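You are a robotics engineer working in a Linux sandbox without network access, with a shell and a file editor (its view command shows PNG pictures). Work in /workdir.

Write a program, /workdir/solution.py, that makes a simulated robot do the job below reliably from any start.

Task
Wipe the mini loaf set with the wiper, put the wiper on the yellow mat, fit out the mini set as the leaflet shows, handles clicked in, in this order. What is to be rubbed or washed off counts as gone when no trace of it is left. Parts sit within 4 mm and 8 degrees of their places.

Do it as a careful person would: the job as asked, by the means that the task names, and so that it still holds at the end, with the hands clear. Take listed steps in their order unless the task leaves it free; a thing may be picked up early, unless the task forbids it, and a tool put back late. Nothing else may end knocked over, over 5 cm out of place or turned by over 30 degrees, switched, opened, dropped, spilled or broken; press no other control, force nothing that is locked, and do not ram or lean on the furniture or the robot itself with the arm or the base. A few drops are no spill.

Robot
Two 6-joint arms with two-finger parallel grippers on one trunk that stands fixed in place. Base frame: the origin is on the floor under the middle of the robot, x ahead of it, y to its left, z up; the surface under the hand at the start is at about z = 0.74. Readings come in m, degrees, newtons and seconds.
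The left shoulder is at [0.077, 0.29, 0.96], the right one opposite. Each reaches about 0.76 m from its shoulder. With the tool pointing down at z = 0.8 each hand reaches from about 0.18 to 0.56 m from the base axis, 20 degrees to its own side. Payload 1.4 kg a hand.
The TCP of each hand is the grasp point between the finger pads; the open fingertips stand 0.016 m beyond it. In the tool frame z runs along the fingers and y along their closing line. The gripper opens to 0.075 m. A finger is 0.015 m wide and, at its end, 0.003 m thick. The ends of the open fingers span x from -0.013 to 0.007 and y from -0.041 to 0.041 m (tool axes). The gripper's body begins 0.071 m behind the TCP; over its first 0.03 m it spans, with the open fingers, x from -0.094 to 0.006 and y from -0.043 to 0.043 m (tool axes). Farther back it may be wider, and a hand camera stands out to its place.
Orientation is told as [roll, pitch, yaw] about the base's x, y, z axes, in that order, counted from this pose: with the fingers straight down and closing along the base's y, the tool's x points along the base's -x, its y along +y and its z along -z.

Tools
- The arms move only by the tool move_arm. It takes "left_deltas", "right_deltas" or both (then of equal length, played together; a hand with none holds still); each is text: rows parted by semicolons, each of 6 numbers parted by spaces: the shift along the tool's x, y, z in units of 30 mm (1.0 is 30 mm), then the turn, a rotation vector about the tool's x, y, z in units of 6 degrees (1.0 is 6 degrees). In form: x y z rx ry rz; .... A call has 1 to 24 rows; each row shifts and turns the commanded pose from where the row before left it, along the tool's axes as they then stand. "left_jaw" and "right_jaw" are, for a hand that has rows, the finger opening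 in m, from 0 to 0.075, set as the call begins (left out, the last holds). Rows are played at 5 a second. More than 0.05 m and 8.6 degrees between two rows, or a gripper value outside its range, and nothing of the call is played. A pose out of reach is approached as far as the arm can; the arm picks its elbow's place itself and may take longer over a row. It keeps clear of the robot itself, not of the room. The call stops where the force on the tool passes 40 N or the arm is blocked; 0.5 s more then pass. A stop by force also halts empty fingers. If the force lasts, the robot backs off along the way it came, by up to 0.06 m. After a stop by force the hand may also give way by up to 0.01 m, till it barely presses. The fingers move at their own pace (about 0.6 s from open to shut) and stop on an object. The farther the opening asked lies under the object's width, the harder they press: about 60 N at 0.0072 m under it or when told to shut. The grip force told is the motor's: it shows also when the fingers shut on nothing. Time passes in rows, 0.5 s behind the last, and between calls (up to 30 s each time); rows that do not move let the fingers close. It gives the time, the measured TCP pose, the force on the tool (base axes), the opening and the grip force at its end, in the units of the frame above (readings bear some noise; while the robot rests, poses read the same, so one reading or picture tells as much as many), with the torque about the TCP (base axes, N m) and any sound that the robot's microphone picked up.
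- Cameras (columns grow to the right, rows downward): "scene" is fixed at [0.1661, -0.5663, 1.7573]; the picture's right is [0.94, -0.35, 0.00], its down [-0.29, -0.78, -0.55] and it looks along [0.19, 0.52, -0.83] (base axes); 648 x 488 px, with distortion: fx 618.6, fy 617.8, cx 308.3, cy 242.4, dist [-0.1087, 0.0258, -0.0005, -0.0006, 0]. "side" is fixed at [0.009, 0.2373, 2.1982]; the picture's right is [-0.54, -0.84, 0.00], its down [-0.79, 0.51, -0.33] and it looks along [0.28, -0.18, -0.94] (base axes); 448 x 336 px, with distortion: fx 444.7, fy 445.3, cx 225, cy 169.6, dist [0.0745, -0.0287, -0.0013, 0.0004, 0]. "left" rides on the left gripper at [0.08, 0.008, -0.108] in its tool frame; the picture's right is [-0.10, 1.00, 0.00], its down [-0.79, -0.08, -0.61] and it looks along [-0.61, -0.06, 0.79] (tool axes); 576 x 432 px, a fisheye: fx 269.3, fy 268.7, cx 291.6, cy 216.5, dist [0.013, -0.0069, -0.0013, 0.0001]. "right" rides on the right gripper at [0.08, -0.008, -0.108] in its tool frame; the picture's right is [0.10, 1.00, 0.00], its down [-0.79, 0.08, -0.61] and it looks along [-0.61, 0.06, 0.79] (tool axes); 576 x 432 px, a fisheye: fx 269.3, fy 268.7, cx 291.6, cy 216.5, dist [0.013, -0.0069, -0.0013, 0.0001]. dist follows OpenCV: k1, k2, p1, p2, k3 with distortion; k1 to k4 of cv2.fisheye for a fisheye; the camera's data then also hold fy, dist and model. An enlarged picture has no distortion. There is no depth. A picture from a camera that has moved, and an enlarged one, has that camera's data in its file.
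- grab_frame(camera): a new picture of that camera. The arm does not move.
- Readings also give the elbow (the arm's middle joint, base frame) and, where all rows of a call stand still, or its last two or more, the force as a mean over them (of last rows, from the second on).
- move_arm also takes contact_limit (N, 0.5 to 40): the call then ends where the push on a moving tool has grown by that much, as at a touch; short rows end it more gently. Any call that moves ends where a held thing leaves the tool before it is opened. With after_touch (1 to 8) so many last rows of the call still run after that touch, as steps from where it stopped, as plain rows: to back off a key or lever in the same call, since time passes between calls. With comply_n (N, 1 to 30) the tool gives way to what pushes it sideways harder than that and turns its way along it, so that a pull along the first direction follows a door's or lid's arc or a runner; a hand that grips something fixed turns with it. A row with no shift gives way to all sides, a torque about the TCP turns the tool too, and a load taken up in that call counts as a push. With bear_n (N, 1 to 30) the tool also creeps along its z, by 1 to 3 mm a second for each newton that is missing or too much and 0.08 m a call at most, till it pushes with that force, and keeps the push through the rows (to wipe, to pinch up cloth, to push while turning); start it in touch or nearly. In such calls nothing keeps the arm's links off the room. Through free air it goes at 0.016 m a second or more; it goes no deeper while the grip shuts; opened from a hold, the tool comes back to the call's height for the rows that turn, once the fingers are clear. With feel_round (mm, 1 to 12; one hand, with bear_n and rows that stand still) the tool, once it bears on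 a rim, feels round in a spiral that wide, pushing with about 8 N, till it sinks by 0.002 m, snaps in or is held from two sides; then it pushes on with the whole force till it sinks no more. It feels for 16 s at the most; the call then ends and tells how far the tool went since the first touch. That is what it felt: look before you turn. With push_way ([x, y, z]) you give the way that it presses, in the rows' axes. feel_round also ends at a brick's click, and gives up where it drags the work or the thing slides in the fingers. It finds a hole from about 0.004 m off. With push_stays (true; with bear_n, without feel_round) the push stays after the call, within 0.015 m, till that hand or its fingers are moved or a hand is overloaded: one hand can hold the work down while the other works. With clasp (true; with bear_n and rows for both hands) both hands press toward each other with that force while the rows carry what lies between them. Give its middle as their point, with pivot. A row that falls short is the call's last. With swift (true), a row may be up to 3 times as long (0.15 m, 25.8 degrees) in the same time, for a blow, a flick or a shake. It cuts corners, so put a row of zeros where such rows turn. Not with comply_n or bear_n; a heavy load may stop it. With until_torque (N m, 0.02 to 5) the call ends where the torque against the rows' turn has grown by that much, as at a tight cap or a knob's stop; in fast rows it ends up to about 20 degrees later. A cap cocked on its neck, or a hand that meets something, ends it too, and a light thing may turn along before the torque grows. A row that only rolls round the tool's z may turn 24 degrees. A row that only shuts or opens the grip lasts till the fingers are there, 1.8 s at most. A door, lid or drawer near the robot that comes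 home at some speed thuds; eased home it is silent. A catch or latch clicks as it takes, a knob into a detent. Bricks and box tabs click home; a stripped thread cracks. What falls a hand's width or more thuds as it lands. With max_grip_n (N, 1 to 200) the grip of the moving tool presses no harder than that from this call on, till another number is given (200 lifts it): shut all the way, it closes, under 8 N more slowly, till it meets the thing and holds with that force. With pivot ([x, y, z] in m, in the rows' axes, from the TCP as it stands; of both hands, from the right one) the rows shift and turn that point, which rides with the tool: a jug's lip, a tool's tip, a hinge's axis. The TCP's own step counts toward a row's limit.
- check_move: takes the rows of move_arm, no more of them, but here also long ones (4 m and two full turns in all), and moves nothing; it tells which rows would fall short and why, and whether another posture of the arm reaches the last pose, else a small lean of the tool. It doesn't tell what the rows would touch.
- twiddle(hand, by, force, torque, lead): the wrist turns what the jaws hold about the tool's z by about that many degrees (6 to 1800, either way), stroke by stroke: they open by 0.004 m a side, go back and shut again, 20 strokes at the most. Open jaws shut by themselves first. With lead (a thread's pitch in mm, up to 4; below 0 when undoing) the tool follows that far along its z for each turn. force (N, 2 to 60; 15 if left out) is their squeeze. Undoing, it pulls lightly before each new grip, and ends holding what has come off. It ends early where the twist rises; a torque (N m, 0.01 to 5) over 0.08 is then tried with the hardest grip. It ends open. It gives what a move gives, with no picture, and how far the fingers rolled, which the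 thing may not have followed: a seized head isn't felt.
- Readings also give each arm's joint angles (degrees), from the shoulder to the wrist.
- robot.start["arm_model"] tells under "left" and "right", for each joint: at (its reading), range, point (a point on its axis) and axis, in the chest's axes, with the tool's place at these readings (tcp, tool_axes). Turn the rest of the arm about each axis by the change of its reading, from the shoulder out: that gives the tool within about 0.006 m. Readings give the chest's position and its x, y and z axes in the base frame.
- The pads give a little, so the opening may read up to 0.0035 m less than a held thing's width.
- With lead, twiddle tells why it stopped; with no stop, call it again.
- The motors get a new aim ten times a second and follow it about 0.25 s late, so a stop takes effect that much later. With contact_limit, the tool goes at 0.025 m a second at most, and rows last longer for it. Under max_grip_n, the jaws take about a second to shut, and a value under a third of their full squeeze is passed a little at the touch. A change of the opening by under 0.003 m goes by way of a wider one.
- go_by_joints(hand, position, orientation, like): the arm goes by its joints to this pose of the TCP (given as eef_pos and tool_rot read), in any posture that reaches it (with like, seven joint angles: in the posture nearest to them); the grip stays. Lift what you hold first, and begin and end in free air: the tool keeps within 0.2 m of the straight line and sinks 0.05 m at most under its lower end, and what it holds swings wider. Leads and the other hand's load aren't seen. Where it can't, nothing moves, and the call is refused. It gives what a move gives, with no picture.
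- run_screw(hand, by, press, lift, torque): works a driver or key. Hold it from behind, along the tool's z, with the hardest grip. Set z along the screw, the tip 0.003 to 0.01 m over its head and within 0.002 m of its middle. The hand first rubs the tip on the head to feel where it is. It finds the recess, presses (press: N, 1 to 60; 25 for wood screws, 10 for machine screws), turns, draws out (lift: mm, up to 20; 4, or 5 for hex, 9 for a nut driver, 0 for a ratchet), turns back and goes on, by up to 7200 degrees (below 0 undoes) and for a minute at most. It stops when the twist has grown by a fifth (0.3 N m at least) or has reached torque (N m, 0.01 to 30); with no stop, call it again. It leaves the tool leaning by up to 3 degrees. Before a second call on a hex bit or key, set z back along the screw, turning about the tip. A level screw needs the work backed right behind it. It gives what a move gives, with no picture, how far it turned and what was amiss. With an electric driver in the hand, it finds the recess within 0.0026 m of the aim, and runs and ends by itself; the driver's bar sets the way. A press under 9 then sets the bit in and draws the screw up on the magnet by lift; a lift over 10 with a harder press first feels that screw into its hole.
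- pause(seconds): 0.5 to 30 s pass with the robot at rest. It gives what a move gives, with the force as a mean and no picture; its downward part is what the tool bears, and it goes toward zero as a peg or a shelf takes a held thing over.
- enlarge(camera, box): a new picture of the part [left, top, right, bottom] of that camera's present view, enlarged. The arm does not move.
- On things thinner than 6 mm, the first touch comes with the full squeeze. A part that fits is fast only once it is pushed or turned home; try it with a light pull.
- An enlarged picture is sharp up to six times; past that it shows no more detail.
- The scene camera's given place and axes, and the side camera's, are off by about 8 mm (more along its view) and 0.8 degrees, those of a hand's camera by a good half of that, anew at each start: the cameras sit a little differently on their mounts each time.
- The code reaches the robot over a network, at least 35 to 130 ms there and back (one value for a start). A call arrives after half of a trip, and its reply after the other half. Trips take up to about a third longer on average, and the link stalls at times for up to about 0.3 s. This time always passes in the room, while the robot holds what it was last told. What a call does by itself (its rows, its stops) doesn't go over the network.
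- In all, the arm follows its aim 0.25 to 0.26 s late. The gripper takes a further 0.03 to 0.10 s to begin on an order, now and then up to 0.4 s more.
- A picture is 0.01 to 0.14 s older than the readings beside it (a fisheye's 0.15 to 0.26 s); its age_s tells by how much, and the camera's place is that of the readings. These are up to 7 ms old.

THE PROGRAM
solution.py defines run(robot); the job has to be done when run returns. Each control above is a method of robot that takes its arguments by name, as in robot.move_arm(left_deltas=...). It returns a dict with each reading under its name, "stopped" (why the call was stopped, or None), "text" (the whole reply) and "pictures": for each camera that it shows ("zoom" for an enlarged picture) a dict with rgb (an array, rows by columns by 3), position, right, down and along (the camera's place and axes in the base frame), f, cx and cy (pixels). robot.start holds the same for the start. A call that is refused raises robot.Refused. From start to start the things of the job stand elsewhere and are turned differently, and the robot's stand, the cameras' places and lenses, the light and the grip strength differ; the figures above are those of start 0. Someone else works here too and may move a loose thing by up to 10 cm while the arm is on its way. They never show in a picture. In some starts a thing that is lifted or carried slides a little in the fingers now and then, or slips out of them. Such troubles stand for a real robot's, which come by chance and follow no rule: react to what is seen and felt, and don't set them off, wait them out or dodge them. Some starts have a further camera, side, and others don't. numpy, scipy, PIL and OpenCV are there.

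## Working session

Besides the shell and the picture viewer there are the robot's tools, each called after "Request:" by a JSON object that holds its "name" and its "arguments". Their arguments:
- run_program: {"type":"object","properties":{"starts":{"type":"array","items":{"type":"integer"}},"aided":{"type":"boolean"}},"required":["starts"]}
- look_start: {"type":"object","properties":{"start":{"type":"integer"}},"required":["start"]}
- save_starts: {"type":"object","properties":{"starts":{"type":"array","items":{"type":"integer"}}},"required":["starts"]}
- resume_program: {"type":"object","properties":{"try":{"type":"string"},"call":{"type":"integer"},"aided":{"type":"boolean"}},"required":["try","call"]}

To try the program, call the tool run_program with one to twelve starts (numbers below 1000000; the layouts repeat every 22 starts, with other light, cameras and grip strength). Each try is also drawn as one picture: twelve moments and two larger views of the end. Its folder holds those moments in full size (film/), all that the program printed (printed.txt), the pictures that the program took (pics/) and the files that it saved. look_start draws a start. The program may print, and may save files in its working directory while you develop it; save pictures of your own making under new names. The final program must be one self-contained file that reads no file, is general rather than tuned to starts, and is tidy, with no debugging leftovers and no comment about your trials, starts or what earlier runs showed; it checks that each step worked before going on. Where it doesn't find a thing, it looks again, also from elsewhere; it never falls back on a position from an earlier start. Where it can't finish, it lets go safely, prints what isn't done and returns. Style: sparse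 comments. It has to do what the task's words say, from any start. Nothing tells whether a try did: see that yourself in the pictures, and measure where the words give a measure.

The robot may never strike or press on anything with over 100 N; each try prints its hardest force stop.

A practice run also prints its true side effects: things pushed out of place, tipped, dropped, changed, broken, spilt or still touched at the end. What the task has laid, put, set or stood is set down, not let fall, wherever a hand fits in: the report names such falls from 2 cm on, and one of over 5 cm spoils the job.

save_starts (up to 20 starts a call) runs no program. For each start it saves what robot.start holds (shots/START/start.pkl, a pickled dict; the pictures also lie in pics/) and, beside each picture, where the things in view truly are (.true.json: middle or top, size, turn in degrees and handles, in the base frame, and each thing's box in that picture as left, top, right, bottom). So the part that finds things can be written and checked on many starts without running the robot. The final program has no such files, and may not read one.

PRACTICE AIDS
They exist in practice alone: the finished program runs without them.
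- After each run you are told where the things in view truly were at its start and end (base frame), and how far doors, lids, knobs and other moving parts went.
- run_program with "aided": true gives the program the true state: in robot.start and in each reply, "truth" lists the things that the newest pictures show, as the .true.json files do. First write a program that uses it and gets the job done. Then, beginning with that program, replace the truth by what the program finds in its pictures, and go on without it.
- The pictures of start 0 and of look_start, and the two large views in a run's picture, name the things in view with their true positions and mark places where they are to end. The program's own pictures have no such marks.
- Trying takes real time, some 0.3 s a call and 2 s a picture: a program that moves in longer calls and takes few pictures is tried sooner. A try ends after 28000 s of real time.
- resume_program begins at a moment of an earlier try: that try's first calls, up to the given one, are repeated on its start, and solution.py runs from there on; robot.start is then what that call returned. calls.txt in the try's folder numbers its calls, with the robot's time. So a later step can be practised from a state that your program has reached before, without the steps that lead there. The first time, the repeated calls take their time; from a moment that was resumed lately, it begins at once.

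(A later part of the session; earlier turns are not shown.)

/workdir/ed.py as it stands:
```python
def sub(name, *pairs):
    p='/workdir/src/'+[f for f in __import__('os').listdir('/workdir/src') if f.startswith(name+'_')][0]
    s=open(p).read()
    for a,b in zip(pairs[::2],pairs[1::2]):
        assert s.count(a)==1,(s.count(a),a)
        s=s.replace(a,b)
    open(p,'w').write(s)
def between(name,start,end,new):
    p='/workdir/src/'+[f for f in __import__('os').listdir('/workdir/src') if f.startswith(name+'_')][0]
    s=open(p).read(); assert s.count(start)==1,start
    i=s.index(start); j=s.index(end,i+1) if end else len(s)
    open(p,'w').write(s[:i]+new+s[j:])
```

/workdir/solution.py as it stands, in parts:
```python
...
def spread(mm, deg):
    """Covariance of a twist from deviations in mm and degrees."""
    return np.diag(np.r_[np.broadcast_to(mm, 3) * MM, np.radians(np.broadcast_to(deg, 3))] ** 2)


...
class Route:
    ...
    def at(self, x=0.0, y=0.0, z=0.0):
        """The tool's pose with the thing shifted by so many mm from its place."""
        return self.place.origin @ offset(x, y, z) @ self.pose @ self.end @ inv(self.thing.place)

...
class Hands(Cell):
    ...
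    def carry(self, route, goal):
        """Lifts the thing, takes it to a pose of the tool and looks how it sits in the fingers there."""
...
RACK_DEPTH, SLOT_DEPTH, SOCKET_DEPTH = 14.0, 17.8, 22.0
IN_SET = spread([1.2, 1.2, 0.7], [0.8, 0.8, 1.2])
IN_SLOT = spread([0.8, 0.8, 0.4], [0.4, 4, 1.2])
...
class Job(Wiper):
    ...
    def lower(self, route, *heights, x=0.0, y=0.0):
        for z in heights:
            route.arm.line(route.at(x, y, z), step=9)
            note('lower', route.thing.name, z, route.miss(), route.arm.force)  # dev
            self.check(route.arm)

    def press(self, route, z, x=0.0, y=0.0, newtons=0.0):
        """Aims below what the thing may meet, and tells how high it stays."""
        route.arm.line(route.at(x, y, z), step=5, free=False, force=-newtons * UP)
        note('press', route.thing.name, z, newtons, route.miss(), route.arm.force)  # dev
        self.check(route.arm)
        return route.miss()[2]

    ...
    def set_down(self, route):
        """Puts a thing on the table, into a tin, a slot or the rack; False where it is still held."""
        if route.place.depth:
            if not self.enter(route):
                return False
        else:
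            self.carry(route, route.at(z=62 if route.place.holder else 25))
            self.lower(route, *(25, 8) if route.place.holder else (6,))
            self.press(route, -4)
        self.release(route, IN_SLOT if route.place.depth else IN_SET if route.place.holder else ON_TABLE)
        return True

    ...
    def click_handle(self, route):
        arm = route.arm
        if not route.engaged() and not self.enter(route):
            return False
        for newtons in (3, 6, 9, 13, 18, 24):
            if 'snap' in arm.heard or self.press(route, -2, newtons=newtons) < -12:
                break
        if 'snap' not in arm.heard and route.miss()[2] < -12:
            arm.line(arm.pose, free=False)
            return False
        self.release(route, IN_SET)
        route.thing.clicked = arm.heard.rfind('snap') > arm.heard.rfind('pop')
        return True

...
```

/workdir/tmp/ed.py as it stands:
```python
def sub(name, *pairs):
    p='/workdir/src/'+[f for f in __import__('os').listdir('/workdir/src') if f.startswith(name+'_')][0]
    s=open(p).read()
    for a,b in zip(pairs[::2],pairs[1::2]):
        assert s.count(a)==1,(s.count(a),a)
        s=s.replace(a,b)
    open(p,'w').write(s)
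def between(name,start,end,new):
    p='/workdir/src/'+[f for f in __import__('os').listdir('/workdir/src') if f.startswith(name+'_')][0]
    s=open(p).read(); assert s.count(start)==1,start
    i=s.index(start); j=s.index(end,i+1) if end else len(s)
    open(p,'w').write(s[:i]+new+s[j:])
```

```bash
cd /workdir && cat w/cen.py; ./lg 21 22 'ROUTE false' | grep -vE 'travel|overlook' | head -60
```

```text
import re,glob,numpy as np
np.set_printoptions(precision=2,suppress=True,linewidth=170)
num=lambda s:[float(x) for x in s.split()]
R=[];D=[]
for f in sorted(glob.glob('/workdir/runs/02[012]_start*/log.txt')):
    p=l8=None
    for l in open(f):
        m=re.findall(r'\[([-\d. e]+)\]',l)
        if 'ROUTE' in l and m: arm='left' in l; p=None; d=num(m[-2])
        if 'lower false floor 8' in l: l8=num(m[0])
        if 'press false floor' in l or 'press divider -2' in l: p=num(m[0]); F=num(m[1])
        if 'SABOT' in l or 'SLIP' in l: p=None
        if 'SITS false' in l and p: R.append([arm,l8[0],p[0],F[0],num(m[0])[0],l8[1],p[1],num(m[0])[1]])
        if 'SITS div' in l and p: s=num(m[0]); D.append([arm,p[0],s[0],s[4],s[0]+20*np.radians(s[4])])
R=np.array(R);D=np.array(D)
for a in (0,1):
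    r=R[R[:,0]==a]; print('floor arm',a,len(r),r.mean(0),r.std(0),'final-press',(r[:,4]-r[:,2]).mean().round(2),(r[:,4]-r[:,2]).std().round(2))
    r=D[D[:,0]==a]; print('div',len(r),r.mean(0),r.std(0),np.abs(r).max(0))
print(np.corrcoef(R[:,1:5].T)); print(np.sort(R[:,4]))
107 335s ROUTE false floor left [0.4, 0.4, 0.4] direct from [355.07 -94.88 739.88] 4 tip [ 0.  0. 13.] dir [ 0.   -0.45 -0.89] slant 0 0 to [ 0.  98.   7.5] 0
112 350s see left w loaf set s 0.57 t 0.57 n 200 off 2.0 [-0.6 -2.9 -0.6 -0.   0.2 -0.1] [v112_34]
112 350s see left w false floor s 0.77 t 0.77 n 250 off 1.4 [-1.4 -0.   1.3 -0.2  0.2  0.1] [v112_35]
113 350s see left z false floor s 0.84 t 0.84 n 250 off 0.8 [ 0.1 -0.1  0.4  0.   0.1 -0. ] [v113_36]
115 356s grip at [ 0.23 -0.27 -0.46 -0.02  0.19 -0.01] [-0.4 -0.7  0.8]
116 357s shut false floor 0.0079 [-0.28 -0.96 -0.4   0.21 -0.    0.02]
116 357s CHECKPOINT grasped
121 364s see left w loaf set s 0.56 t 0.56 n 363 off 1.3 [-0.1  0.3 -0.9 -0.1  0.  -0.1] [v121_37]
121 364s see left w false floor s 0.90 t 0.90 n 226 off 0.6 [ 0.2  0.6  0.1 -0.1 -0.  -0.2] [v121_38]
122 364s see left z false floor s 0.90 t 0.90 n 226 off 0.7 [ 0.2  0.1  0.2  0.  -0.  -0. ] [v122_39]
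123 368s lower false floor 25 [-2.04  0.23 24.06] [0.8 0.  0.8]
124 369s lower false floor 8 [-0.8   0.11  7.86] [-0.1  0.7  0.5]
125 370s press false floor -4 0.0 [ 0.32 -0.37  0.37] [0.9 0.4 2.4]
131 377s see left w loaf set s 0.49 t 0.49 n 467 off 2.3 [-0.   1.5 -0.7 -0.2  0.   0.2] [v131_40]
131 377s see left w false floor s 0.86 t 0.86 n 240 off 2.3 [ 2.6  0.4  1.4  0.  -0.1  0. ] [v131_41]
132 377s see left z false floor s 0.77 t 0.77 n 252 off 1.2 [ 0.6 -0.1  0.2  0.1 -0.1  0.1] [v132_42]
132 377s SITS false floor [ 2.38  0.21  0.76  0.12 -0.15  0.12]
132 377s ROUTE false floor left [4.4, 4.4] direct from [340.48   4.91 739.99] -11 tip [ 0.  0. 13.] dir [ 0.   -0.54 -0.84] slant 0 0 to [0.  0.  7.5] 0
135 383s see left w loaf set s 0.59 t 0.59 n 280 off 1.9 [-1.1 -0.4  0.9 -0.3 -0.2 -0.1] [v135_43]
135 383s see left w false floor s 0.78 t 0.78 n 250 off 0.8 [-0.7 -0.4  0.7 -0.   0.2 -0.1] [v135_44]
136 383s see left z false floor s 0.79 t 0.79 n 250 off 0.7 [ 0.1 -0.2  0.3  0.1 -0.1  0. ] [v136_45]
138 388s grip at [ 0.52  0.64  0.51  0.17  0.08 -0.15] [0.1 0.  0.6]
139 390s shut false floor 0.008 [ 0.64  0.69  0.78 -0.02 -0.02 -0.15]
139 390s CHECKPOINT grasped
144 396s see left w loaf set s 0.44 t 0.44 n 261 off 2.0 [ 1.5 -0.5 -0.2  0.1  0.  -0.2] [v144_46]
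144 396s see left w false floor s 0.89 t 0.89 n 224 off 0.7 [ 0.1  0.5 -0.2 -0.1  0.1 -0.2] [v144_47]
145 396s see left z false floor s 0.88 t 0.88 n 224 off 0.6 [ 0.2 -0.   0.1 -0.  -0.  -0. ] [v145_48]
146 400s lower false floor 25 [-1.31 -1.18 24.94] [-0.5  1.4  1.2]
147 401s lower false floor 8 [-0.61  0.76  8.65] [ 5.2 -2.  -0.8]
148 402s press false floor -4 0.0 [-0.52  0.77  0.44] [-1.7  0.7  1.3]
155 415s see left w loaf set s 0.53 t 0.53 n 401 off 1.7 [-0.8 -0.2 -0.9  0.2  0.  -0. ] [v155_49]
155 415s see left w false floor s 0.84 t 0.84 n 248 off 1.4 [ 1.  -0.5  1.  -0.1 -0.2  0.2] [v155_50]
156 415s see left z false floor s 0.78 t 0.78 n 248 off 1.4 [-0.  -0.1  0.7 -0.1 -0.   0. ] [v156_51]
156 415s SITS false floor [ 0.75 -0.5   1.   -0.17 -0.21  0.27]
156 415s ROUTE false floor right [0.6] direct from [330.19 111.97 740.15] 0 tip [ 0.  0. 13.] dir [ 0.    0.45 -0.89] slant 0 0 to [  0.  -98.    7.5] 0
161 431s see right w loaf set s 0.56 t 0.56 n 134 off 2.3 [-0.9  2.5 -0.3  0.3 -0.2 -0.1] [v161_52]
161 431s see right w false floor s 0.82 t 0.82 n 250 off 1.1 [-0.6 -0.2  1.   0.2  0.3 -0.1] [v161_53]
162 431s see right z false floor s 0.87 t 0.87 n 246 off 0.8 [-0.1 -0.1  0.3 -0.1  0.1  0.1] [v162_54]
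164 435s grip at [1.43 0.2  0.05 0.06 0.1  0.01] [-0.1 -1.7  0.9]
165 436s shut false floor 0.008 [1.77 0.52 0.43 0.   0.1  0.08]
165 436s CHECKPOINT grasped
170 442s see right w loaf set s 0.57 t 0.57 n 360 off 1.6 [-0.5  0.5 -0.7  0.2  0.1  0.2] [v170_55]
170 442s see right w false floor s 0.94 t 0.94 n 223 off 0.4 [ 0.   0.  -0.   0.2  0.   0.2] [v170_56]
171 442s see right z false floor s 0.85 t 0.85 n 223 off 0.3 [-0.1  0.   0.1 -0.   0.   0.1] [v171_57]
172 446s lower false floor 25 [ 0.68 -1.1  24.08] [0.4 0.  0. ]
173 448s lower false floor 8 [-1.31 -0.18  6.41] [ 0.3 -0.7  0.3]
174 449s press false floor -4 0.0 [-0.84 -0.3   0.3 ] [-3.4 -1.   1.6]
180 456s see right w loaf set s 0.52 t 0.52 n 475 off 2.0 [ 1.  -0.9 -0.2  0.3  0.1 -0.1] [v180_58]
180 456s see right w false floor s 0.90 t 0.90 n 252 off 1.1 [ 0.6  1.1  0.6  0.  -0.1 -0.2] [v180_59]
181 456s see right z false floor s 0.75 t 0.75 n 252 off 1.0 [-0.   0.   0.5 -0.1 -0.  -0.1] [v181_60]
181 456s SITS false floor [ 0.4   0.83  0.62 -0.07 -0.13 -0.23]
181 456s CHECKPOINT fit_floors
181 456s ROUTE divider right [11.6, 12.7, 18.7] stand from [ 520.07 -226.32  744.  ] 0 tip [ 0.  0. 26.] dir [ 0.    0.66 -0.75] slant 0 3 to [ 0.75 -0.51 13.5 ] 0
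184 463s see right w loaf set s 0.57 t 0.57 n 330 off 1.0 [-0.6 -0.7 -0.6 -0.2  0.   0.1] [v184_61]
184 463s see right w rack s 0.93 t 0.93 n 41 off 0.8 [ 0.2 -0.1 -0.2 -0.  -0.2 -0.1] [v184_62]
184 463s see right w divider s 0.62 t 0.62 n 66 off 3.3 [ 2.1 -1.4 -0.2  1.  -2.9  0.3] [v184_63]
185 463s see right z divider s 0.68 t 0.68 n 66 off 3.7 [-0.8  0.1  0.4 -0.   1.8 -0.3] [v185_64]
187 468s grip at [-0.34  0.79  0.05 -0.15 -0.32  0.16] [ 0.  -0.3  0.7]
188 468s shut divider 0.0014 [-0.02  1.09  0.43 -0.18 -0.33  0.23]
188 468s CHECKPOINT grasped
```

```bash
cd /workdir && for k in divider handle; do python3 w/sablog.py 22 $k | cut -c1-150; done | head -150
```

```text
23 214 405s SABOTAGE divider [543.12 62.88 40.95 -0.12 -6.05 0.74]
    228 mine [548, 63, 778] 4 true [541, 60, 775] -89.0 5 
      -> 228 429s FAILED a divider does not go to
24 210 540s SABOTAGE divider [ 527.83 -155.4 70.17 0.37 -1.73 -0.11]
    222 mine [490, -166, 754] 113 true [492, -174, 754] -86.0 113 
      -> 222 556s FAILED a divider does not go to
26 114 213s SABOTAGE divider [ 534.82 -186.82 78.98 -0.3 -2.86 0.07]
    128 mine [473, -200, 746] 90 true [477, -201, 745] -110.0 90 
      -> 128 236s FAILED a divider does not go to
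26 138 274s SABOTAGE divider [ 567.67 -189.45 79.82 -0.28 -5.56 -0.24]
    150 mine [614, -158, 794] 34 true [564, -167, 753] -94.0 89 ERR
    168 mine [675, -129, 812] 80 true [599, -224, 764] -90.0 6 ERR
      -> 168 343s FAILED a divider does not go to
26 180 387s SABOTAGE divider [ 595.26 -222.52 52.88 0.12 -5.86 0.08]
    192 mine [569, -223, 759] 89 true [573, -224, 759] -96.0 90 
      -> 192 399s FAILED a divider does not go to
28 186 387s SABOTAGE divider [ 560.2 -106.01 70.98 -0.1 -1.2 -0.12]
    199 mine [540, -109, 759] 91 true [541, -116, 759] -92.0 90 
      -> 199 405s FAILED a divider does not go to
28 220 458s SABOTAGE divider [540.26 18.44 15.79 0.11 -3.41 0.14]
      -> 228 468s SITS divider [-0.37 1.22 0.77 0
29 156 346s SABOTAGE divider [540.49 165.4 47.2 0.12 -0.04 -0.1 ]
    170 mine [524, 163, 795] 1 true [541, 159, 775] -90.0 2 ERR
    188 mine [539, 163, 785] 4 true [541, 159, 775] -90.0 2 ERR
      -> 218 478s SITS divider [ 0.31 -0.54 0.63 
29 383 677s SABOTAGE divider [565.24 -21.18 88.62 -0.44 -4.17 0.32]
    400 mine [598, -33, 812] 127 true [554, -37, 768] -87.0 53 ERR
      -> 400 718s FAILED a divider does not go to
    532 mine [585, -181, 761] 91 true [587, -187, 759] -91.0 90 
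35 166 358s SABOTAGE divider [545.63 -92.79 88.92 0.02 -4.64 0.52]
    179 mine [626, -68, 793] 69 true [547, -112, 762] -97.0 86 ERR
      -> 179 378s FAILED a divider does not go to
35 219 470s SABOTAGE divider [ 601.41 -171.1 18.22 -0.16 0.15 0.5 ]
    231 mine [611, -169, 767] 41 true [597, -174, 764] -90.0 4 ERR
    248 mine [600, -169, 764] 2 true [598, -173, 764] -90.0 0 
      -> 304 625s SITS divider [ 0.76 -0.17 0.52 
36 185 420s SABOTAGE divider [532.48 160.43 14.78 -0.36 -0.01 0.31]
      -> 193 428s SITS divider [ 0.3 -0.11 0.2 -0
36 217 469s SABOTAGE divider [535.39 62.04 14.36 0.09 -2.88 0.51]
      -> 227 487s SITS divider [ 1.74 -0.35 0.51 
37 131 307s SABOTAGE divider [ 521.22 -173.66 18.26 -0.03 -0.17 -0.26]
    144 mine [521, -177, 787] 98 true [523, -173, 764] -90.0 3 ERR
      -> 144 325s FAILED a divider does not go to
37 160 371s SABOTAGE divider [536.02 58.5 36.86 -0.35 -2.58 -0.03]
    174 mine [538, 62, 774] 3 true [539, 61, 775] -90.0 3 
      -> 174 393s SITS divider [ 0.05 -1.94 0.87 
39 148 319s SABOTAGE divider [546.12 11.53 25.07 0.52 -0.62 0.4 ]
    225 mine [271, -196, 740] 90 true [560, -224, 764] -90.0 0 ERR
      -> 225 521s FAILED a divider does not go to
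39 264 577s SABOTAGE divider [ 590.74 -167.48 86.75 0.57 -6.61 -0.03]
    280 mine [633, -186, 753] 59 true [630, -186, 751] -84.0 59 
      -> 280 614s FAILED a divider does not go to
43 119 267s SABOTAGE divider [541.48 59.12 43.13 -0.38 -2.64 -0.22]
    134 mine [543, 64, 775] 8 true [538, 61, 775] -90.0 5 
      -> 170 361s SITS divider [ 0.24 -0.01 0.19 
43 182 385s SABOTAGE divider [ 565.76 -171.41 40.6 -0.06 -0.5 -0.95]
    194 mine [561, -170, 764] 6 true [559, -173, 764] -90.0 6 
      -> 225 472s SITS divider [ 2.26 0.93 0.45 -
23 1409 2316s SABOTAGE handle [540.23 222.15 93.57 1.75 -0.51 0.81]
    1434 mine [517, 242, 745] 84 true [514, 236, 748] 58.0 91 
      -> 1434 2409s FAILED a handle does not go t
23 1453 2443s SABOTAGE handle [546.75 -86.84 47.35 -0.1 0. 0.83]
    1465 mine [712, -95, 871] 76 true [536, -94, 785] -90.0 19 ERR
    1485 mine [692, -99, 807] 34 true [536, -94, 785] -90.0 19 ERR
      -> 1485 2514s FAILED a handle does not go t
26 465 949s SABOTAGE handle [ 555.53 -273.49 58.56 -2.53 -0.11 -0.47]
    477 mine [560, -241, 763] 85 true [564, -244, 763] -97.0 85 
      -> 477 963s FAILED a handle does not go to 
29 818 1447s SABOTAGE handle [ 557.73 -220.35 58.55 -3.06 -0.22 0.22]
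    882 LOST [( [ 529., -120., 780.] , 107.0, 123 , ( [541., 210., 798.] , -90.0, 0 ]
      -> 882 1592s FAILED a handle is nowhere to 
33 309 604s SABOTAGE handle [539.95 7.55 31.84 -0.14 -0.04 0.11]
    321 mine [538, 7, 796] 6 true [542, 6, 799] -90.0 0 
      -> 353 680s SITS handle [-1.54 0.59 -0.32 -
35 537 1041s SABOTAGE handle [615.68 41.07 116.73 -3.28 -3.44 1.41]
    583 mine [556, -109, 745] 84 true [560, -244, 778] -90.0 3 ERR
      -> 583 1188s FAILED a handle does not go to
36 454 902s SABOTAGE handle [600.7 102.45 129.4 -0.6 -3.63 0.06]
    468 mine [684, 87, 819] 129 true [580, 193, 805] -65.0 85 ERR
      -> 468 923s FAILED a handle does not go to 
36 488 982s SABOTAGE handle [535.66 -89.19 47.49 -0.08 0.22 0.1 ]
    500 mine [536, -88, 799] 0 true [542, -91, 799] -90.0 0 
      -> 514 1045s SITS handle [-0.98 -0.18 -0.47
37 471 925s SABOTAGE handle [538.69 -89.77 54.95 -0.13 0.08 -0.12]
    488 mine [539, -90, 797] 0 true [542, -93, 798] -90.0 0 
      -> 752 1290s FAILED a handle does not go to
39 492 1076s SABOTAGE handle [618.79 -14.22 123.9 -2.38 -3.04 0.26]
    565 LOST [( [ 560., -294., 778.] , -90.0, 3 , ( [617., 84., 792.] , -112.0, 76 ]
      -> 565 1280s FAILED a handle is nowhere to 
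40 349 691s SABOTAGE handle [578.15 104.69 128.55 1.34 -3.59 -0.29]
    369 mine [607, 178, 745] 84 true [606, 182, 745] -101.0 85 
      -> 369 764s FAILED a handle does not go to 
40 379 782s SABOTAGE handle [ 556.09 -298.13 40.14 -3.18 0.12 -0.83]
    447 LOST [( [ 580., -520., 747.] , -83.0, 88 , ( [606., 182., 745.] , -101.0, 85 ]
      -> 447 942s FAILED a handle is nowhere to b
```

```bash
cd /workdir && for f in runs/0*_start*/log.txt; do grep -H -B1 SLIPPED $f | grep -v SABOTAGE | awk '/SLIPPED/{print}' | while read l; do n=$(echo "$l" | sed 's/.*log.txt:\([0-9]*\) .*/\1/'); if ! grep -qE "^($((n-1))|$((n-2))|$((n-3))|$n) .*SABOTAGE" $f; then echo "$l" | cut -c1-130; fi; done; done; ls runs | wc -l
```

```text
runs/017_start3/log.txt:45 102s SLIPPED false floor 0.0 [540.32 153.59 757.68]
runs/018_start2/log.txt:196 335s SLIPPED lid 0.0 [333.59 300.53 784.83]
runs/018_start3/log.txt:63 121s SLIPPED false floor 0.0 [543.38  53.66 763.38]
runs/019_start2/log.txt:207 358s SLIPPED lid 0.0002 [333.27 299.14 780.65]
runs/022_start23/log.txt:305 569s SLIPPED lid 0.0 [384.37 156.52 792.53]
runs/022_start24/log.txt:136 300s SLIPPED false floor 0.0001 [482.1  -12.75 856.07]
runs/022_start29/log.txt:542 935s SLIPPED lid 0.0001 [321.75 344.24 790.92]
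runs/022_start39/log.txt:394 831s SLIPPED lid 0.0 [561.79 279.52 789.36]
runs/022_start40/log.txt:301 602s SLIPPED lid 0.0 [384.55 -92.92 794.37]
69
```

```bash
cd /workdir && HIDE='travel|overlook|trace|see ' W=150 ./lg 22 23 'ROUTE lid' | grep -vE 'CHECKPOINT|grip at|shut' | sed -n 1,110p
```

```text
258 496s ROUTE lid left [6.6, 11.4, 11.3] stand from [449.58 342.8  739.99] -90 tip [-82.3   0.   15.5] dir [ 0.    0.28 -0.96] slant 0 0 to [480. 295
274 529s lower lid 6 [-2.37  0.1   5.47] [-1.9  0.4  0.1]
275 530s press lid -4 0.0 [-0.19  0.06 -0.8 ] [-2.1  0.3  3.3]
281 534s ROUTE lid left [0.2] direct from [479.65 295.25 740.04] 0 tip [-82.3   0.   15.5] dir [ 0.   -0.28 -0.96] slant 0 0 to [ 0. 98. 50.] 0
298 563s nose [-75.11   5.82  11.65  -4.98   2.35   0.39] [ 0.1  0.  -2.6]
299 564s nose [-72.03   3.08   3.41  -5.06   1.51  -0.13] [ 0.1 -0.2 -0.1]
300 566s SABOTAGE lid [384.39 159.1   52.78  -3.11   1.33   1.05]
304 569s NOSEE left w lid s 0.26 t 0.23 n 138 off 3.3 [ 1.4  1.2 -0.7  2.3  0.1 -0.3] [v304_141]
305 569s NOSEE left z lid s 0.23 t 0.14 n 138 off 2.5 [-0.1  2.6  0.2  2.6  0.   0.3] [v305_142]
305 569s SLIPPED lid 0.0 [384.37 156.52 792.53]
315 583s RECOVERED lid None [388.3  159.18  25.69   0.19 -18.67   1.37]
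315 583s TRUTH lid mine [383.5  159.08 779.9 ] 19 [(array([324., 307., 755.]), -176.0, 0), (array([384., 156., 781.]), -89.0, 19), (array([658., 372.,
315 583s ROUTE lid left [0.9] direct from [388.3  159.18 765.69] 1 tip [-82.3   0.   15.5] dir [ 0.   -0.28 -0.96] slant 0 0 to [ 0. 98. 50.] 0
332 636s nose [-74.18   4.94  13.62  -4.84   2.08   0.22] [ 0.2 -0.3  0.1]
333 638s nose [-70.73   2.05   2.54  -5.26   1.48  -0.1 ] [-0.3  0.1  0.9]
337 642s nose [-70.24  -0.8    0.22  -0.04   0.82   0.17] [0.2 0.  0.2]
338 647s nose [-35.58  -0.31   0.12   0.02   0.23  -0.1 ] [-3.3  0.5  0. ]
338 647s nose [-35.58  -0.31   0.12   0.02   0.23  -0.1 ] [-3.3  0.5  0. ]
339 650s nose [85.41  0.14 -0.97  0.45  0.9  -0.22] [-4.4  0.5  1.9]
339 650s nose [85.41  0.14 -0.97  0.45  0.9  -0.22] [-4.4  0.5  1.9]
345 655s SITS lid [-0.57 -0.24  0.3   0.26  0.1  -0.07]
345 655s ROUTE lid left [9.5, 6.7] stand from [322.62 308.78 740.02] -85 tip [-82.3   0.   15.5] dir [ 0.    0.28 -0.96] slant 0 0 to [360. 295. 740.]
359 681s lower lid 6 [-0.97  0.12  4.76] [-1.   0.1 -0.3]
360 682s press lid -4 0.0 [-1.06 -0.52 -0.35] [0.1 0.1 3.2]
366 687s ROUTE lid left [0.5] direct from [358.8  294.87 740.07] -180 tip [-82.3   0.   15.5] dir [ 0.   -0.28 -0.96] slant 0 0 to [ 0.  0. 50.] 0
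377 707s SABOTAGE lid [354.66 274.23  94.12   0.22   6.18 139.37]
378 708s TEXT ['heard: thud']
379 709s SLIPPED lid 0.0 [354.59 273.75 835.52]
389 720s RECOVERED lid None [355.36 276.38  -0.37  -0.3   -0.3  142.21]
389 720s TRUTH lid mine [355.29 276.34 754.63] 0 [(array([356., 273., 755.]), 52.0, 0), (array([541., 157., 805.]), -90.0, 0), (array([658., 372., 755
389 720s ROUTE lid left [0.1] direct from [355.36 276.38 739.63] 142 tip [-82.3   0.   15.5] dir [ 0.   -0.42 -0.91] slant 0 0 to [ 0.  0. 50.] 0
405 767s nose [-73.88   4.72  12.94  -5.01   1.96  -0.1 ] [-1.   0.   0.1]
406 769s nose [-71.35   2.71   2.59  -5.41   1.57   0.24] [-1.3  1.2  0.7]
410 772s nose [-69.7   -0.43   0.3   -0.12   0.58   0.28] [ 0.6  0.2 -0.2]
411 777s nose [-37.62  -0.97  -0.4   -0.06   0.24  -0.05] [-3.9  2.7  1.6]
411 777s nose [-37.62  -0.97  -0.4   -0.06   0.24  -0.05] [-3.9  2.7  1.6]
412 780s nose [84.5  -0.84 -1.49 -0.31  0.98 -0.16] [-5.2  0.9  1.1]
412 780s nose [84.5  -0.84 -1.49 -0.31  0.98 -0.16] [-5.2  0.9  1.1]
418 785s SITS lid [-0.62  0.44  0.26 -0.12  0.2  -0.28]
418 785s ROUTE lid left [8.7] stand from [654.03 376.85 739.97] -91 tip [-82.3   0.   15.5] dir [ 0.    0.66 -0.75] slant 0 0 to [360.  25. 740.] -90
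421 792s NOSEE left w loaf set s 0.68 t 0.68 n 10 off 1.3 [ 0.7  0.6 -0.9 -0.   0.  -0. ] [v421_193]
429 803s SABOTAGE lid [671.54 335.1  262.19  17.96 -11.2  -89.94]
431 805s SLIPPED lid 0.0 [ 671.79  335.11 1004.39]
442 821s RECOVERED lid None [ 638.02  315.61   -0.6     0.1    -0.06 -133.88]
442 821s TRUTH lid mine [638.   315.61 754.4 ] 0 [(array([540.,  59., 805.]), -90.0, 0), (array([541., 157., 805.]), -90.0, 0), (array([639., 310., 75
442 821s ROUTE none
442 821s DRAG left 2.477801753022116 [-20.     0.    13.09] 38.0 [638.02 315.61] [518.02 285.61] -133.87885623298178 -133.87885623298178
449 871s drag press [-0.1 -0.5 13.9] [-4.93  0.12 -1.79]
450 875s TEXT ['stops so far: 1', 'stopped in row 15 (left hand): the arm was blocked (hand on something outside); the commanded pose is now the measu
450 875s dragged [ 0.6  0.6 -1.1] [ 7.89 10.99  1.64]
451 876s TEXT ['stops so far: 1']
452 878s TEXT ['stops so far: 1']
453 879s TEXT ['stops so far: 1']
455 879s ROUTE lid left [6.8] stand from [525.69 298.6  739.89] -133 tip [-82.3   0.   15.5] dir [ 0.    0.42 -0.91] slant 0 0 to [390.  25. 740.] -90
456 882s TEXT ['stops so far: 1']
457 886s TEXT ['stops so far: 1']
458 887s TEXT ['stops so far: 1']
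461 890s TEXT ['stops so far: 1']
462 891s TEXT ['stops so far: 1']
463 892s TEXT ['stops so far: 1']
464 893s TEXT ['stops so far: 1']
465 894s TEXT ['stops so far: 1']
466 900s TEXT ['stops so far: 1']
467 901s TEXT ['stops so far: 1']
470 904s TEXT ['stops so far: 1']
470 904s lower lid 6 [-0.99  3.08  1.92] [ 0.5 -0.4  0.3]
471 905s TEXT ['stops so far: 1']
471 905s press lid -4 0.0 [ 1.54 -0.2  -0.05] [-2.1  2.2  6.1]
472 906s TEXT ['stops so far: 1']
473 907s TEXT ['stops so far: 1']
474 909s TEXT ['stops so far: 1']
475 910s TEXT ['stops so far: 1']
476 910s NOSEE left w loaf set s 0.38 t 0.38 n 243 off 3.1 [-0.3 -0.6  0.1  0.6 -0.2 -0.3] [v476_213]
477 910s ROUTE lid right [0.1] direct from [391.17  24.71 740.07] -90 tip [-82.3   0.   15.5] dir [ 0.    0.42 -0.91] slant 0 0 to [  0. -98.  50.] 0
478 916s TEXT ['stops so far: 1']
479 922s TEXT ['stops so far: 1']
480 924s TEXT ['stops so far: 1']
481 925s TEXT ['stops so far: 1']
482 925s NOSEE right w loaf set s 0.35 t 0.35 n 258 off 4.1 [-2.3 -1.7 -1.6 -0.3 -0.3  0.1] [v482_216]
484 928s TEXT ['stops so far: 1']
485 930s TEXT ['stops so far: 1']
486 930s TEXT ['stops so far: 1']
487 931s TEXT ['stops so far: 1']
488 933s TEXT ['stops so far: 1']
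489 934s TEXT ['stops so far: 1']
490 938s TEXT ['stops so far: 1']
491 939s TEXT ['stops so far: 1']
494 942s TEXT ['stops so far: 1']
495 943s TEXT ['stops so far: 1']
496 944s TEXT ['stops so far: 1']
496 944s nose [-74.76   1.74  11.88  -5.27   2.32  -0.2 ] [ 0.   0.1 -0.2]
497 946s TEXT ['stops so far: 1']
497 946s nose [-73.05   3.4    2.96  -4.89   1.92  -0.18] [ 0.3  0.8 -0.4]
498 948s TEXT ['stops so far: 1']
499 949s TEXT ['stops so far: 1']
500 949s NOSEE right w loaf set s 0.33 t 0.33 n 119 off 2.3 [-0.3  1.1  1.7  0.  -0.2 -0. ] [v500_222]
501 949s nose [-70.87   1.69   0.02   0.35   1.29   0.03] [-1.  -1.3 -0.5]
502 954s TEXT ['stops so far: 1']
502 954s nose [-58.97  -0.56  -9.76  -0.14   4.52   0.16] [-4.1  0.   2.6]
503 957s TEXT ['stops so far: 1']
504 958s TEXT ['stops so far: 1']
505 958s NOSEE right w loaf set s 0.39 t 0.39 n 82 off 2.6 [-0.8  1.1  1.5  0.2 -0.2 -0.3] [v505_225]
507 961s TEXT ['stops so far: 1']
508 962s TEXT ['stops so far: 1']
508 962s nose [-75.15  -4.9   13.2    4.85   2.09  -0.03] [0.6 0.7 1. ]
509 964s TEXT ['stops so far: 1']
509 964s nose [-72.49  -2.45   2.34   5.13   1.72   0.15] [ 0.7  0.  -1.2]
510 966s TEXT ['stops so far: 1']
511 968s TEXT ['stops so far: 1']
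512 968s NOSEE right w loaf set s 0.28 t 0.28 n 147 off 3.1 [-0.4  1.8  2.1 -0.1 -0.4  0. ] [v512_228]
```

```bash
cd /workdir && cat > w/slips.py <<'E'
import glob,re
for f in sorted(glob.glob('/workdir/runs/0*_start*/log.txt')):
    sab=False; n=0
    for l in open(f):
        if ' shut ' in l or 'pinched' in l: sab=False; n+=1
        if 'SABOTAGE' in l: sab=True
        if 'SLIPPED' in l and not sab: print(f.split('/')[3], 'grasp',n, l.strip()[:100])
E
python3 w/slips.py; grep -l "left the tool" runs/*/log.txt | head -20; ls runs | tr '\n' ' '
```

```text
017_start3 grasp 1 45 102s SLIPPED false floor 0.0 [540.32 153.59 757.68]
018_start2 grasp 6 196 335s SLIPPED lid 0.0 [333.59 300.53 784.83]
018_start3 grasp 2 63 121s SLIPPED false floor 0.0 [543.38  53.66 763.38]
019_start2 grasp 3 207 358s SLIPPED lid 0.0002 [333.27 299.14 780.65]
022_start24 grasp 4 136 300s SLIPPED false floor 0.0001 [482.1  -12.75 856.07]
022_start29 grasp 11 542 935s SLIPPED lid 0.0001 [321.75 344.24 790.92]
022_start39 grasp 12 394 831s SLIPPED lid 0.0 [561.79 279.52 789.36]
runs/017_start3/log.txt
runs/018_start2/log.txt
runs/019_start2/log.txt
runs/022_start24/log.txt
003_start3 004_start12 005_start3 006_start3 007_start3 008_start0 008_start3 008_start7 009_start10 009_start3 009_start7 010_start3 011_start3 012_start3 013_start3 014_start3 015_start3 016_start11 016_start3 016_start4 017_start11 017_start20 017_start3 017_start4 017_start6 017_start7 018_start11 018_start2 018_start3 018_start4 018_start6 018_start7 019_start2 020_start0 020_start1 020_start10 020_start12 020_start13 020_start15 020_start16 020_start19 020_start20 020_start5 020_start8 020_start9 021_start22 021_start23 021_start25 021_start27 021_start30 021_start31 021_start32 021_start34 021_start35 021_start38 021_start41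 021_start42 022_start23 022_start24 022_start26 022_start28 022_start29 022_start33 022_start35 022_start36 022_start37 022_start39 022_start40 022_start43 
```

```bash
cd /workdir && grep -B14 -A3 '542 935s SLIPPED' runs/022_start29/log.txt | cut -c1-190; echo; grep -B14 -A3 '394 831s SLIPPED' runs/022_start39/log.txt | cut -c1-190; echo; grep -B8 -A3 'SLIPPED' runs/019_start2/log.txt | cut -c1-190;  grep -B8 -A3 '136 300s SLIPPED' runs/022_start24/log.txt | cut -c1-190
```

```text
532 892s RECOVERED divider None [ 604.61 -181.66   20.87 -128.02    0.75  125.9 ]
532 892s TRUTH divider mine [ 584.61 -181.43  760.53] 91 [(array([542., 155., 775.]), -90.0, 3), (array([557., -39., 769.]), -91.0, 58), (array([ 587., -187.,  759.]), -91.0, 90)]
532 892s ROUTE none
532 892s FAILED a divider does not go to its place
532 892s CHECKPOINT fit_dividers
532 892s ROUTE lid left [12.2, 10.2, 10.2] stand from [322.28 338.21 739.99] -96 tip [-82.3   0.   15.5] dir [ 0.    0.14 -0.99] slant 0 0 to [330.  25. 740.] 112
532 892s travel right lifts [-9, -2, 0] [ 160. -525.  980.]
533 922s travel left lifts [0] [328.81 420.31 816.3 ]
536 927s see left w loaf set s 0.61 t 0.61 n 520 off 1.1 [-1.1 -0.7 -0.   0.1 -0.  -0.1] [v536_224]
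536 927s see left w lid s 0.85 t 0.56 n 161 off 1.7 [-6.  -1.8  0.8  0.1 -0.   0.2] [v536_225]
537 927s see left z lid s 0.82 t 0.44 n 161 off 0.9 [-0.2  0.1  0.3 -0.1 -0.1 -0.1] [v537_226]
539 932s grip at [ 0.25  0.47 -0.37 -0.1   0.07  0.09] [0.8 0.4 0.5]
540 933s shut lid 0.002 [ 0.06 -0.06 -0.24  0.1  -0.03  0.09]
540 933s CHECKPOINT grasped
542 935s SLIPPED lid 0.0001 [321.75 344.24 790.92]
544 937s CHECKPOINT astray
544 937s overlook left 0.7 -40 0 220 0
544 937s travel left lifts [0] [358.17 329.71 864.29]

377 804s nose [84.25 -0.48 -1.72 -0.7   1.18  0.25] [-6.7 -3.5  0.1]
382 809s see right w loaf set s 0.47 t 0.47 n 91 off 2.9 [ 1.3  1.3 -0.8  0.1  0.3 -0.8] [v382_172]
382 809s see right w lid s 0.86 t 0.69 n 157 off 1.5 [-1.4 -0.4  0.9  0.1 -0.1  0.8] [v382_173]
383 809s see right z lid s 0.87 t 0.72 n 157 off 0.9 [-0.3 -0.2  0.3 -0.   0.  -0. ] [v383_174]
383 809s SITS lid [-1.21 -0.37  0.66  0.1  -0.04  0.69]
383 809s ROUTE lid left [6.4] stand from [559.32 275.17 739.86] -86 tip [-82.3   0.   15.5] dir [ 0.    0.28 -0.96] slant 0 0 to [360.  25. 740.] -90
383 809s travel right lifts [0] [ 160. -525.  980.]
385 818s travel left lifts [0] [548.56 356.81 815.82]
388 823s see left w loaf set s 0.64 t 0.64 n 111 off 1.3 [-0.2  1.2 -0.3  0.1 -0.1  0.1] [v388_175]
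388 823s see left w lid s 0.83 t 0.61 n 162 off 0.8 [-2.4  2.2  0.1  0.  -0.1  0.1] [v388_176]
389 823s see left z lid s 0.82 t 0.66 n 162 off 0.4 [-0.   0.1  0.   0.  -0.1 -0.1] [v389_177]
391 828s grip at [ 0.22  1.17 -0.59 -0.13  0.27 -0.1 ] [ 0.   0.4 -0.7]
392 829s shut lid 0.0018 [ 0.48  1.16  0.56 -0.14  0.07 -0.11]
392 829s CHECKPOINT grasped
394 831s SLIPPED lid 0.0 [561.79 279.52 789.36]
396 833s CHECKPOINT astray
396 833s overlook left 1.3 -110 0 185 0
396 833s travel left lifts [0] [574.8  259.41 854.6 ]

198 343s ROUTE lid left [6.7, inf] stand from [331.46 297.62 739.92] -87 tip [-82.3   0.   15.5] dir [ 0.    0.28 -0.96] slant 0 0 to [360. 295. 740.] -180
198 343s travel left lifts [0] [322.66 379.57 815.8 ]
201 350s see left w loaf set s 0.53 t 0.53 n 467 off 1.8 [ 1.1  0.7 -0.8  0.2  0.3 -0. ] [v201_88]
201 350s see left w lid s 0.79 t 0.46 n 163 off 1.8 [-0.5 -1.8  1.2  0.1 -0.1  0. ] [v201_89]
202 350s see left z lid s 0.80 t 0.50 n 163 off 1.8 [-0.1 -0.   0.8  0.1 -0.1  0. ] [v202_90]
204 355s grip at [ 0.58 -0.76 -0.12  0.21  0.25 -0.06] [ 0.3 -0.9  0.5]
205 356s shut lid 0.0025 [ 0.62 -0.62  0.28  0.1   0.05 -0.1 ]
207 358s TEXT ['stopped in row 2 (left hand): the held thing left the tool; the commanded pose is now the measured one']
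207 358s SLIPPED lid 0.0002 [333.27 299.14 780.65]
210 361s snap slipped [v210_91]
210 361s travel left lifts [0] [160. 525. 980.]
214 366s snap slipped [v214_92]
129 290s see right w loaf set s 0.53 t 0.53 n 557 off 1.3 [-0.4  1.  -0.6 -0.1 -0.1  0. ] [v129_68]
129 290s see right w false floor s 0.70 t 0.70 n 250 off 0.7 [ 0.2  0.  -0.4  0.3  0.2  0.5] [v129_69]
130 290s see right z false floor s 0.60 t 0.60 n 250 off 1.4 [-0.3  0.6 -0.2  0.  -0.2 -0.2] [v130_70]
132 295s grip at [ 0.22  0.57 -0.37  0.03  0.06 -0.03] [-0.2  0.8  0.9]
133 296s shut false floor 0.0084 [ 0.6   1.3   0.21 -0.06 -0.03  0.12]
133 296s CHECKPOINT grasped
135 298s travel right lifts [-21, -4, 0] [535.98 -40.72 835.63]
136 300s TEXT ['stopped in row 8 (right hand): the held thing left the tool; the commanded pose is now the measured one']
136 300s SLIPPED false floor 0.0001 [482.1  -12.75 856.07]
138 303s CHECKPOINT astray
138 303s overlook right 4.4 -75 0 220 -72
138 303s travel right lifts [0] [438.14 -82.33 862.41]
```

```bash
cd /workdir && cat > tmp/e.py <<'E'
from ed import *
sub('j', """            self.carry(route, route.at(z=62 if route.place.holder else 25))
            self.lower(route, *(25, 8) if route.place.holder else (6,))
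            self.press(route, -4)
""", """            self.carry(route, route.at(z=62 if route.place.holder else 25))
            self.lower(route, *(25, 8) if route.place.holder else (6,), x=-CREEP)
            self.press(route, -4, -CREEP)
""", """IN_SET = spread(""", """CREEP = 0.7  # the fingertips creep outward as they press down
IN_SET = spread(""",
"""        route.thing.clicked = arm.heard.rfind('snap') > arm.heard.rfind('pop')
""", """        # one that stays put under the hardest push without a sound had clicked in before
        route.thing.clicked = arm.heard.rfind('snap') >= arm.heard.rfind('pop')
""")
E
./py tmp/e.py && ./mk final && python3 -m pyflakes solution.py 2>&1 | head; grep -nE 'note|DEV|checkpoint|imwrite|pickle|open\(' solution.py | head; grep -c '#' solution.py
```

```text
1963 solution.py
python3.13: No module named pyflakes
17
```

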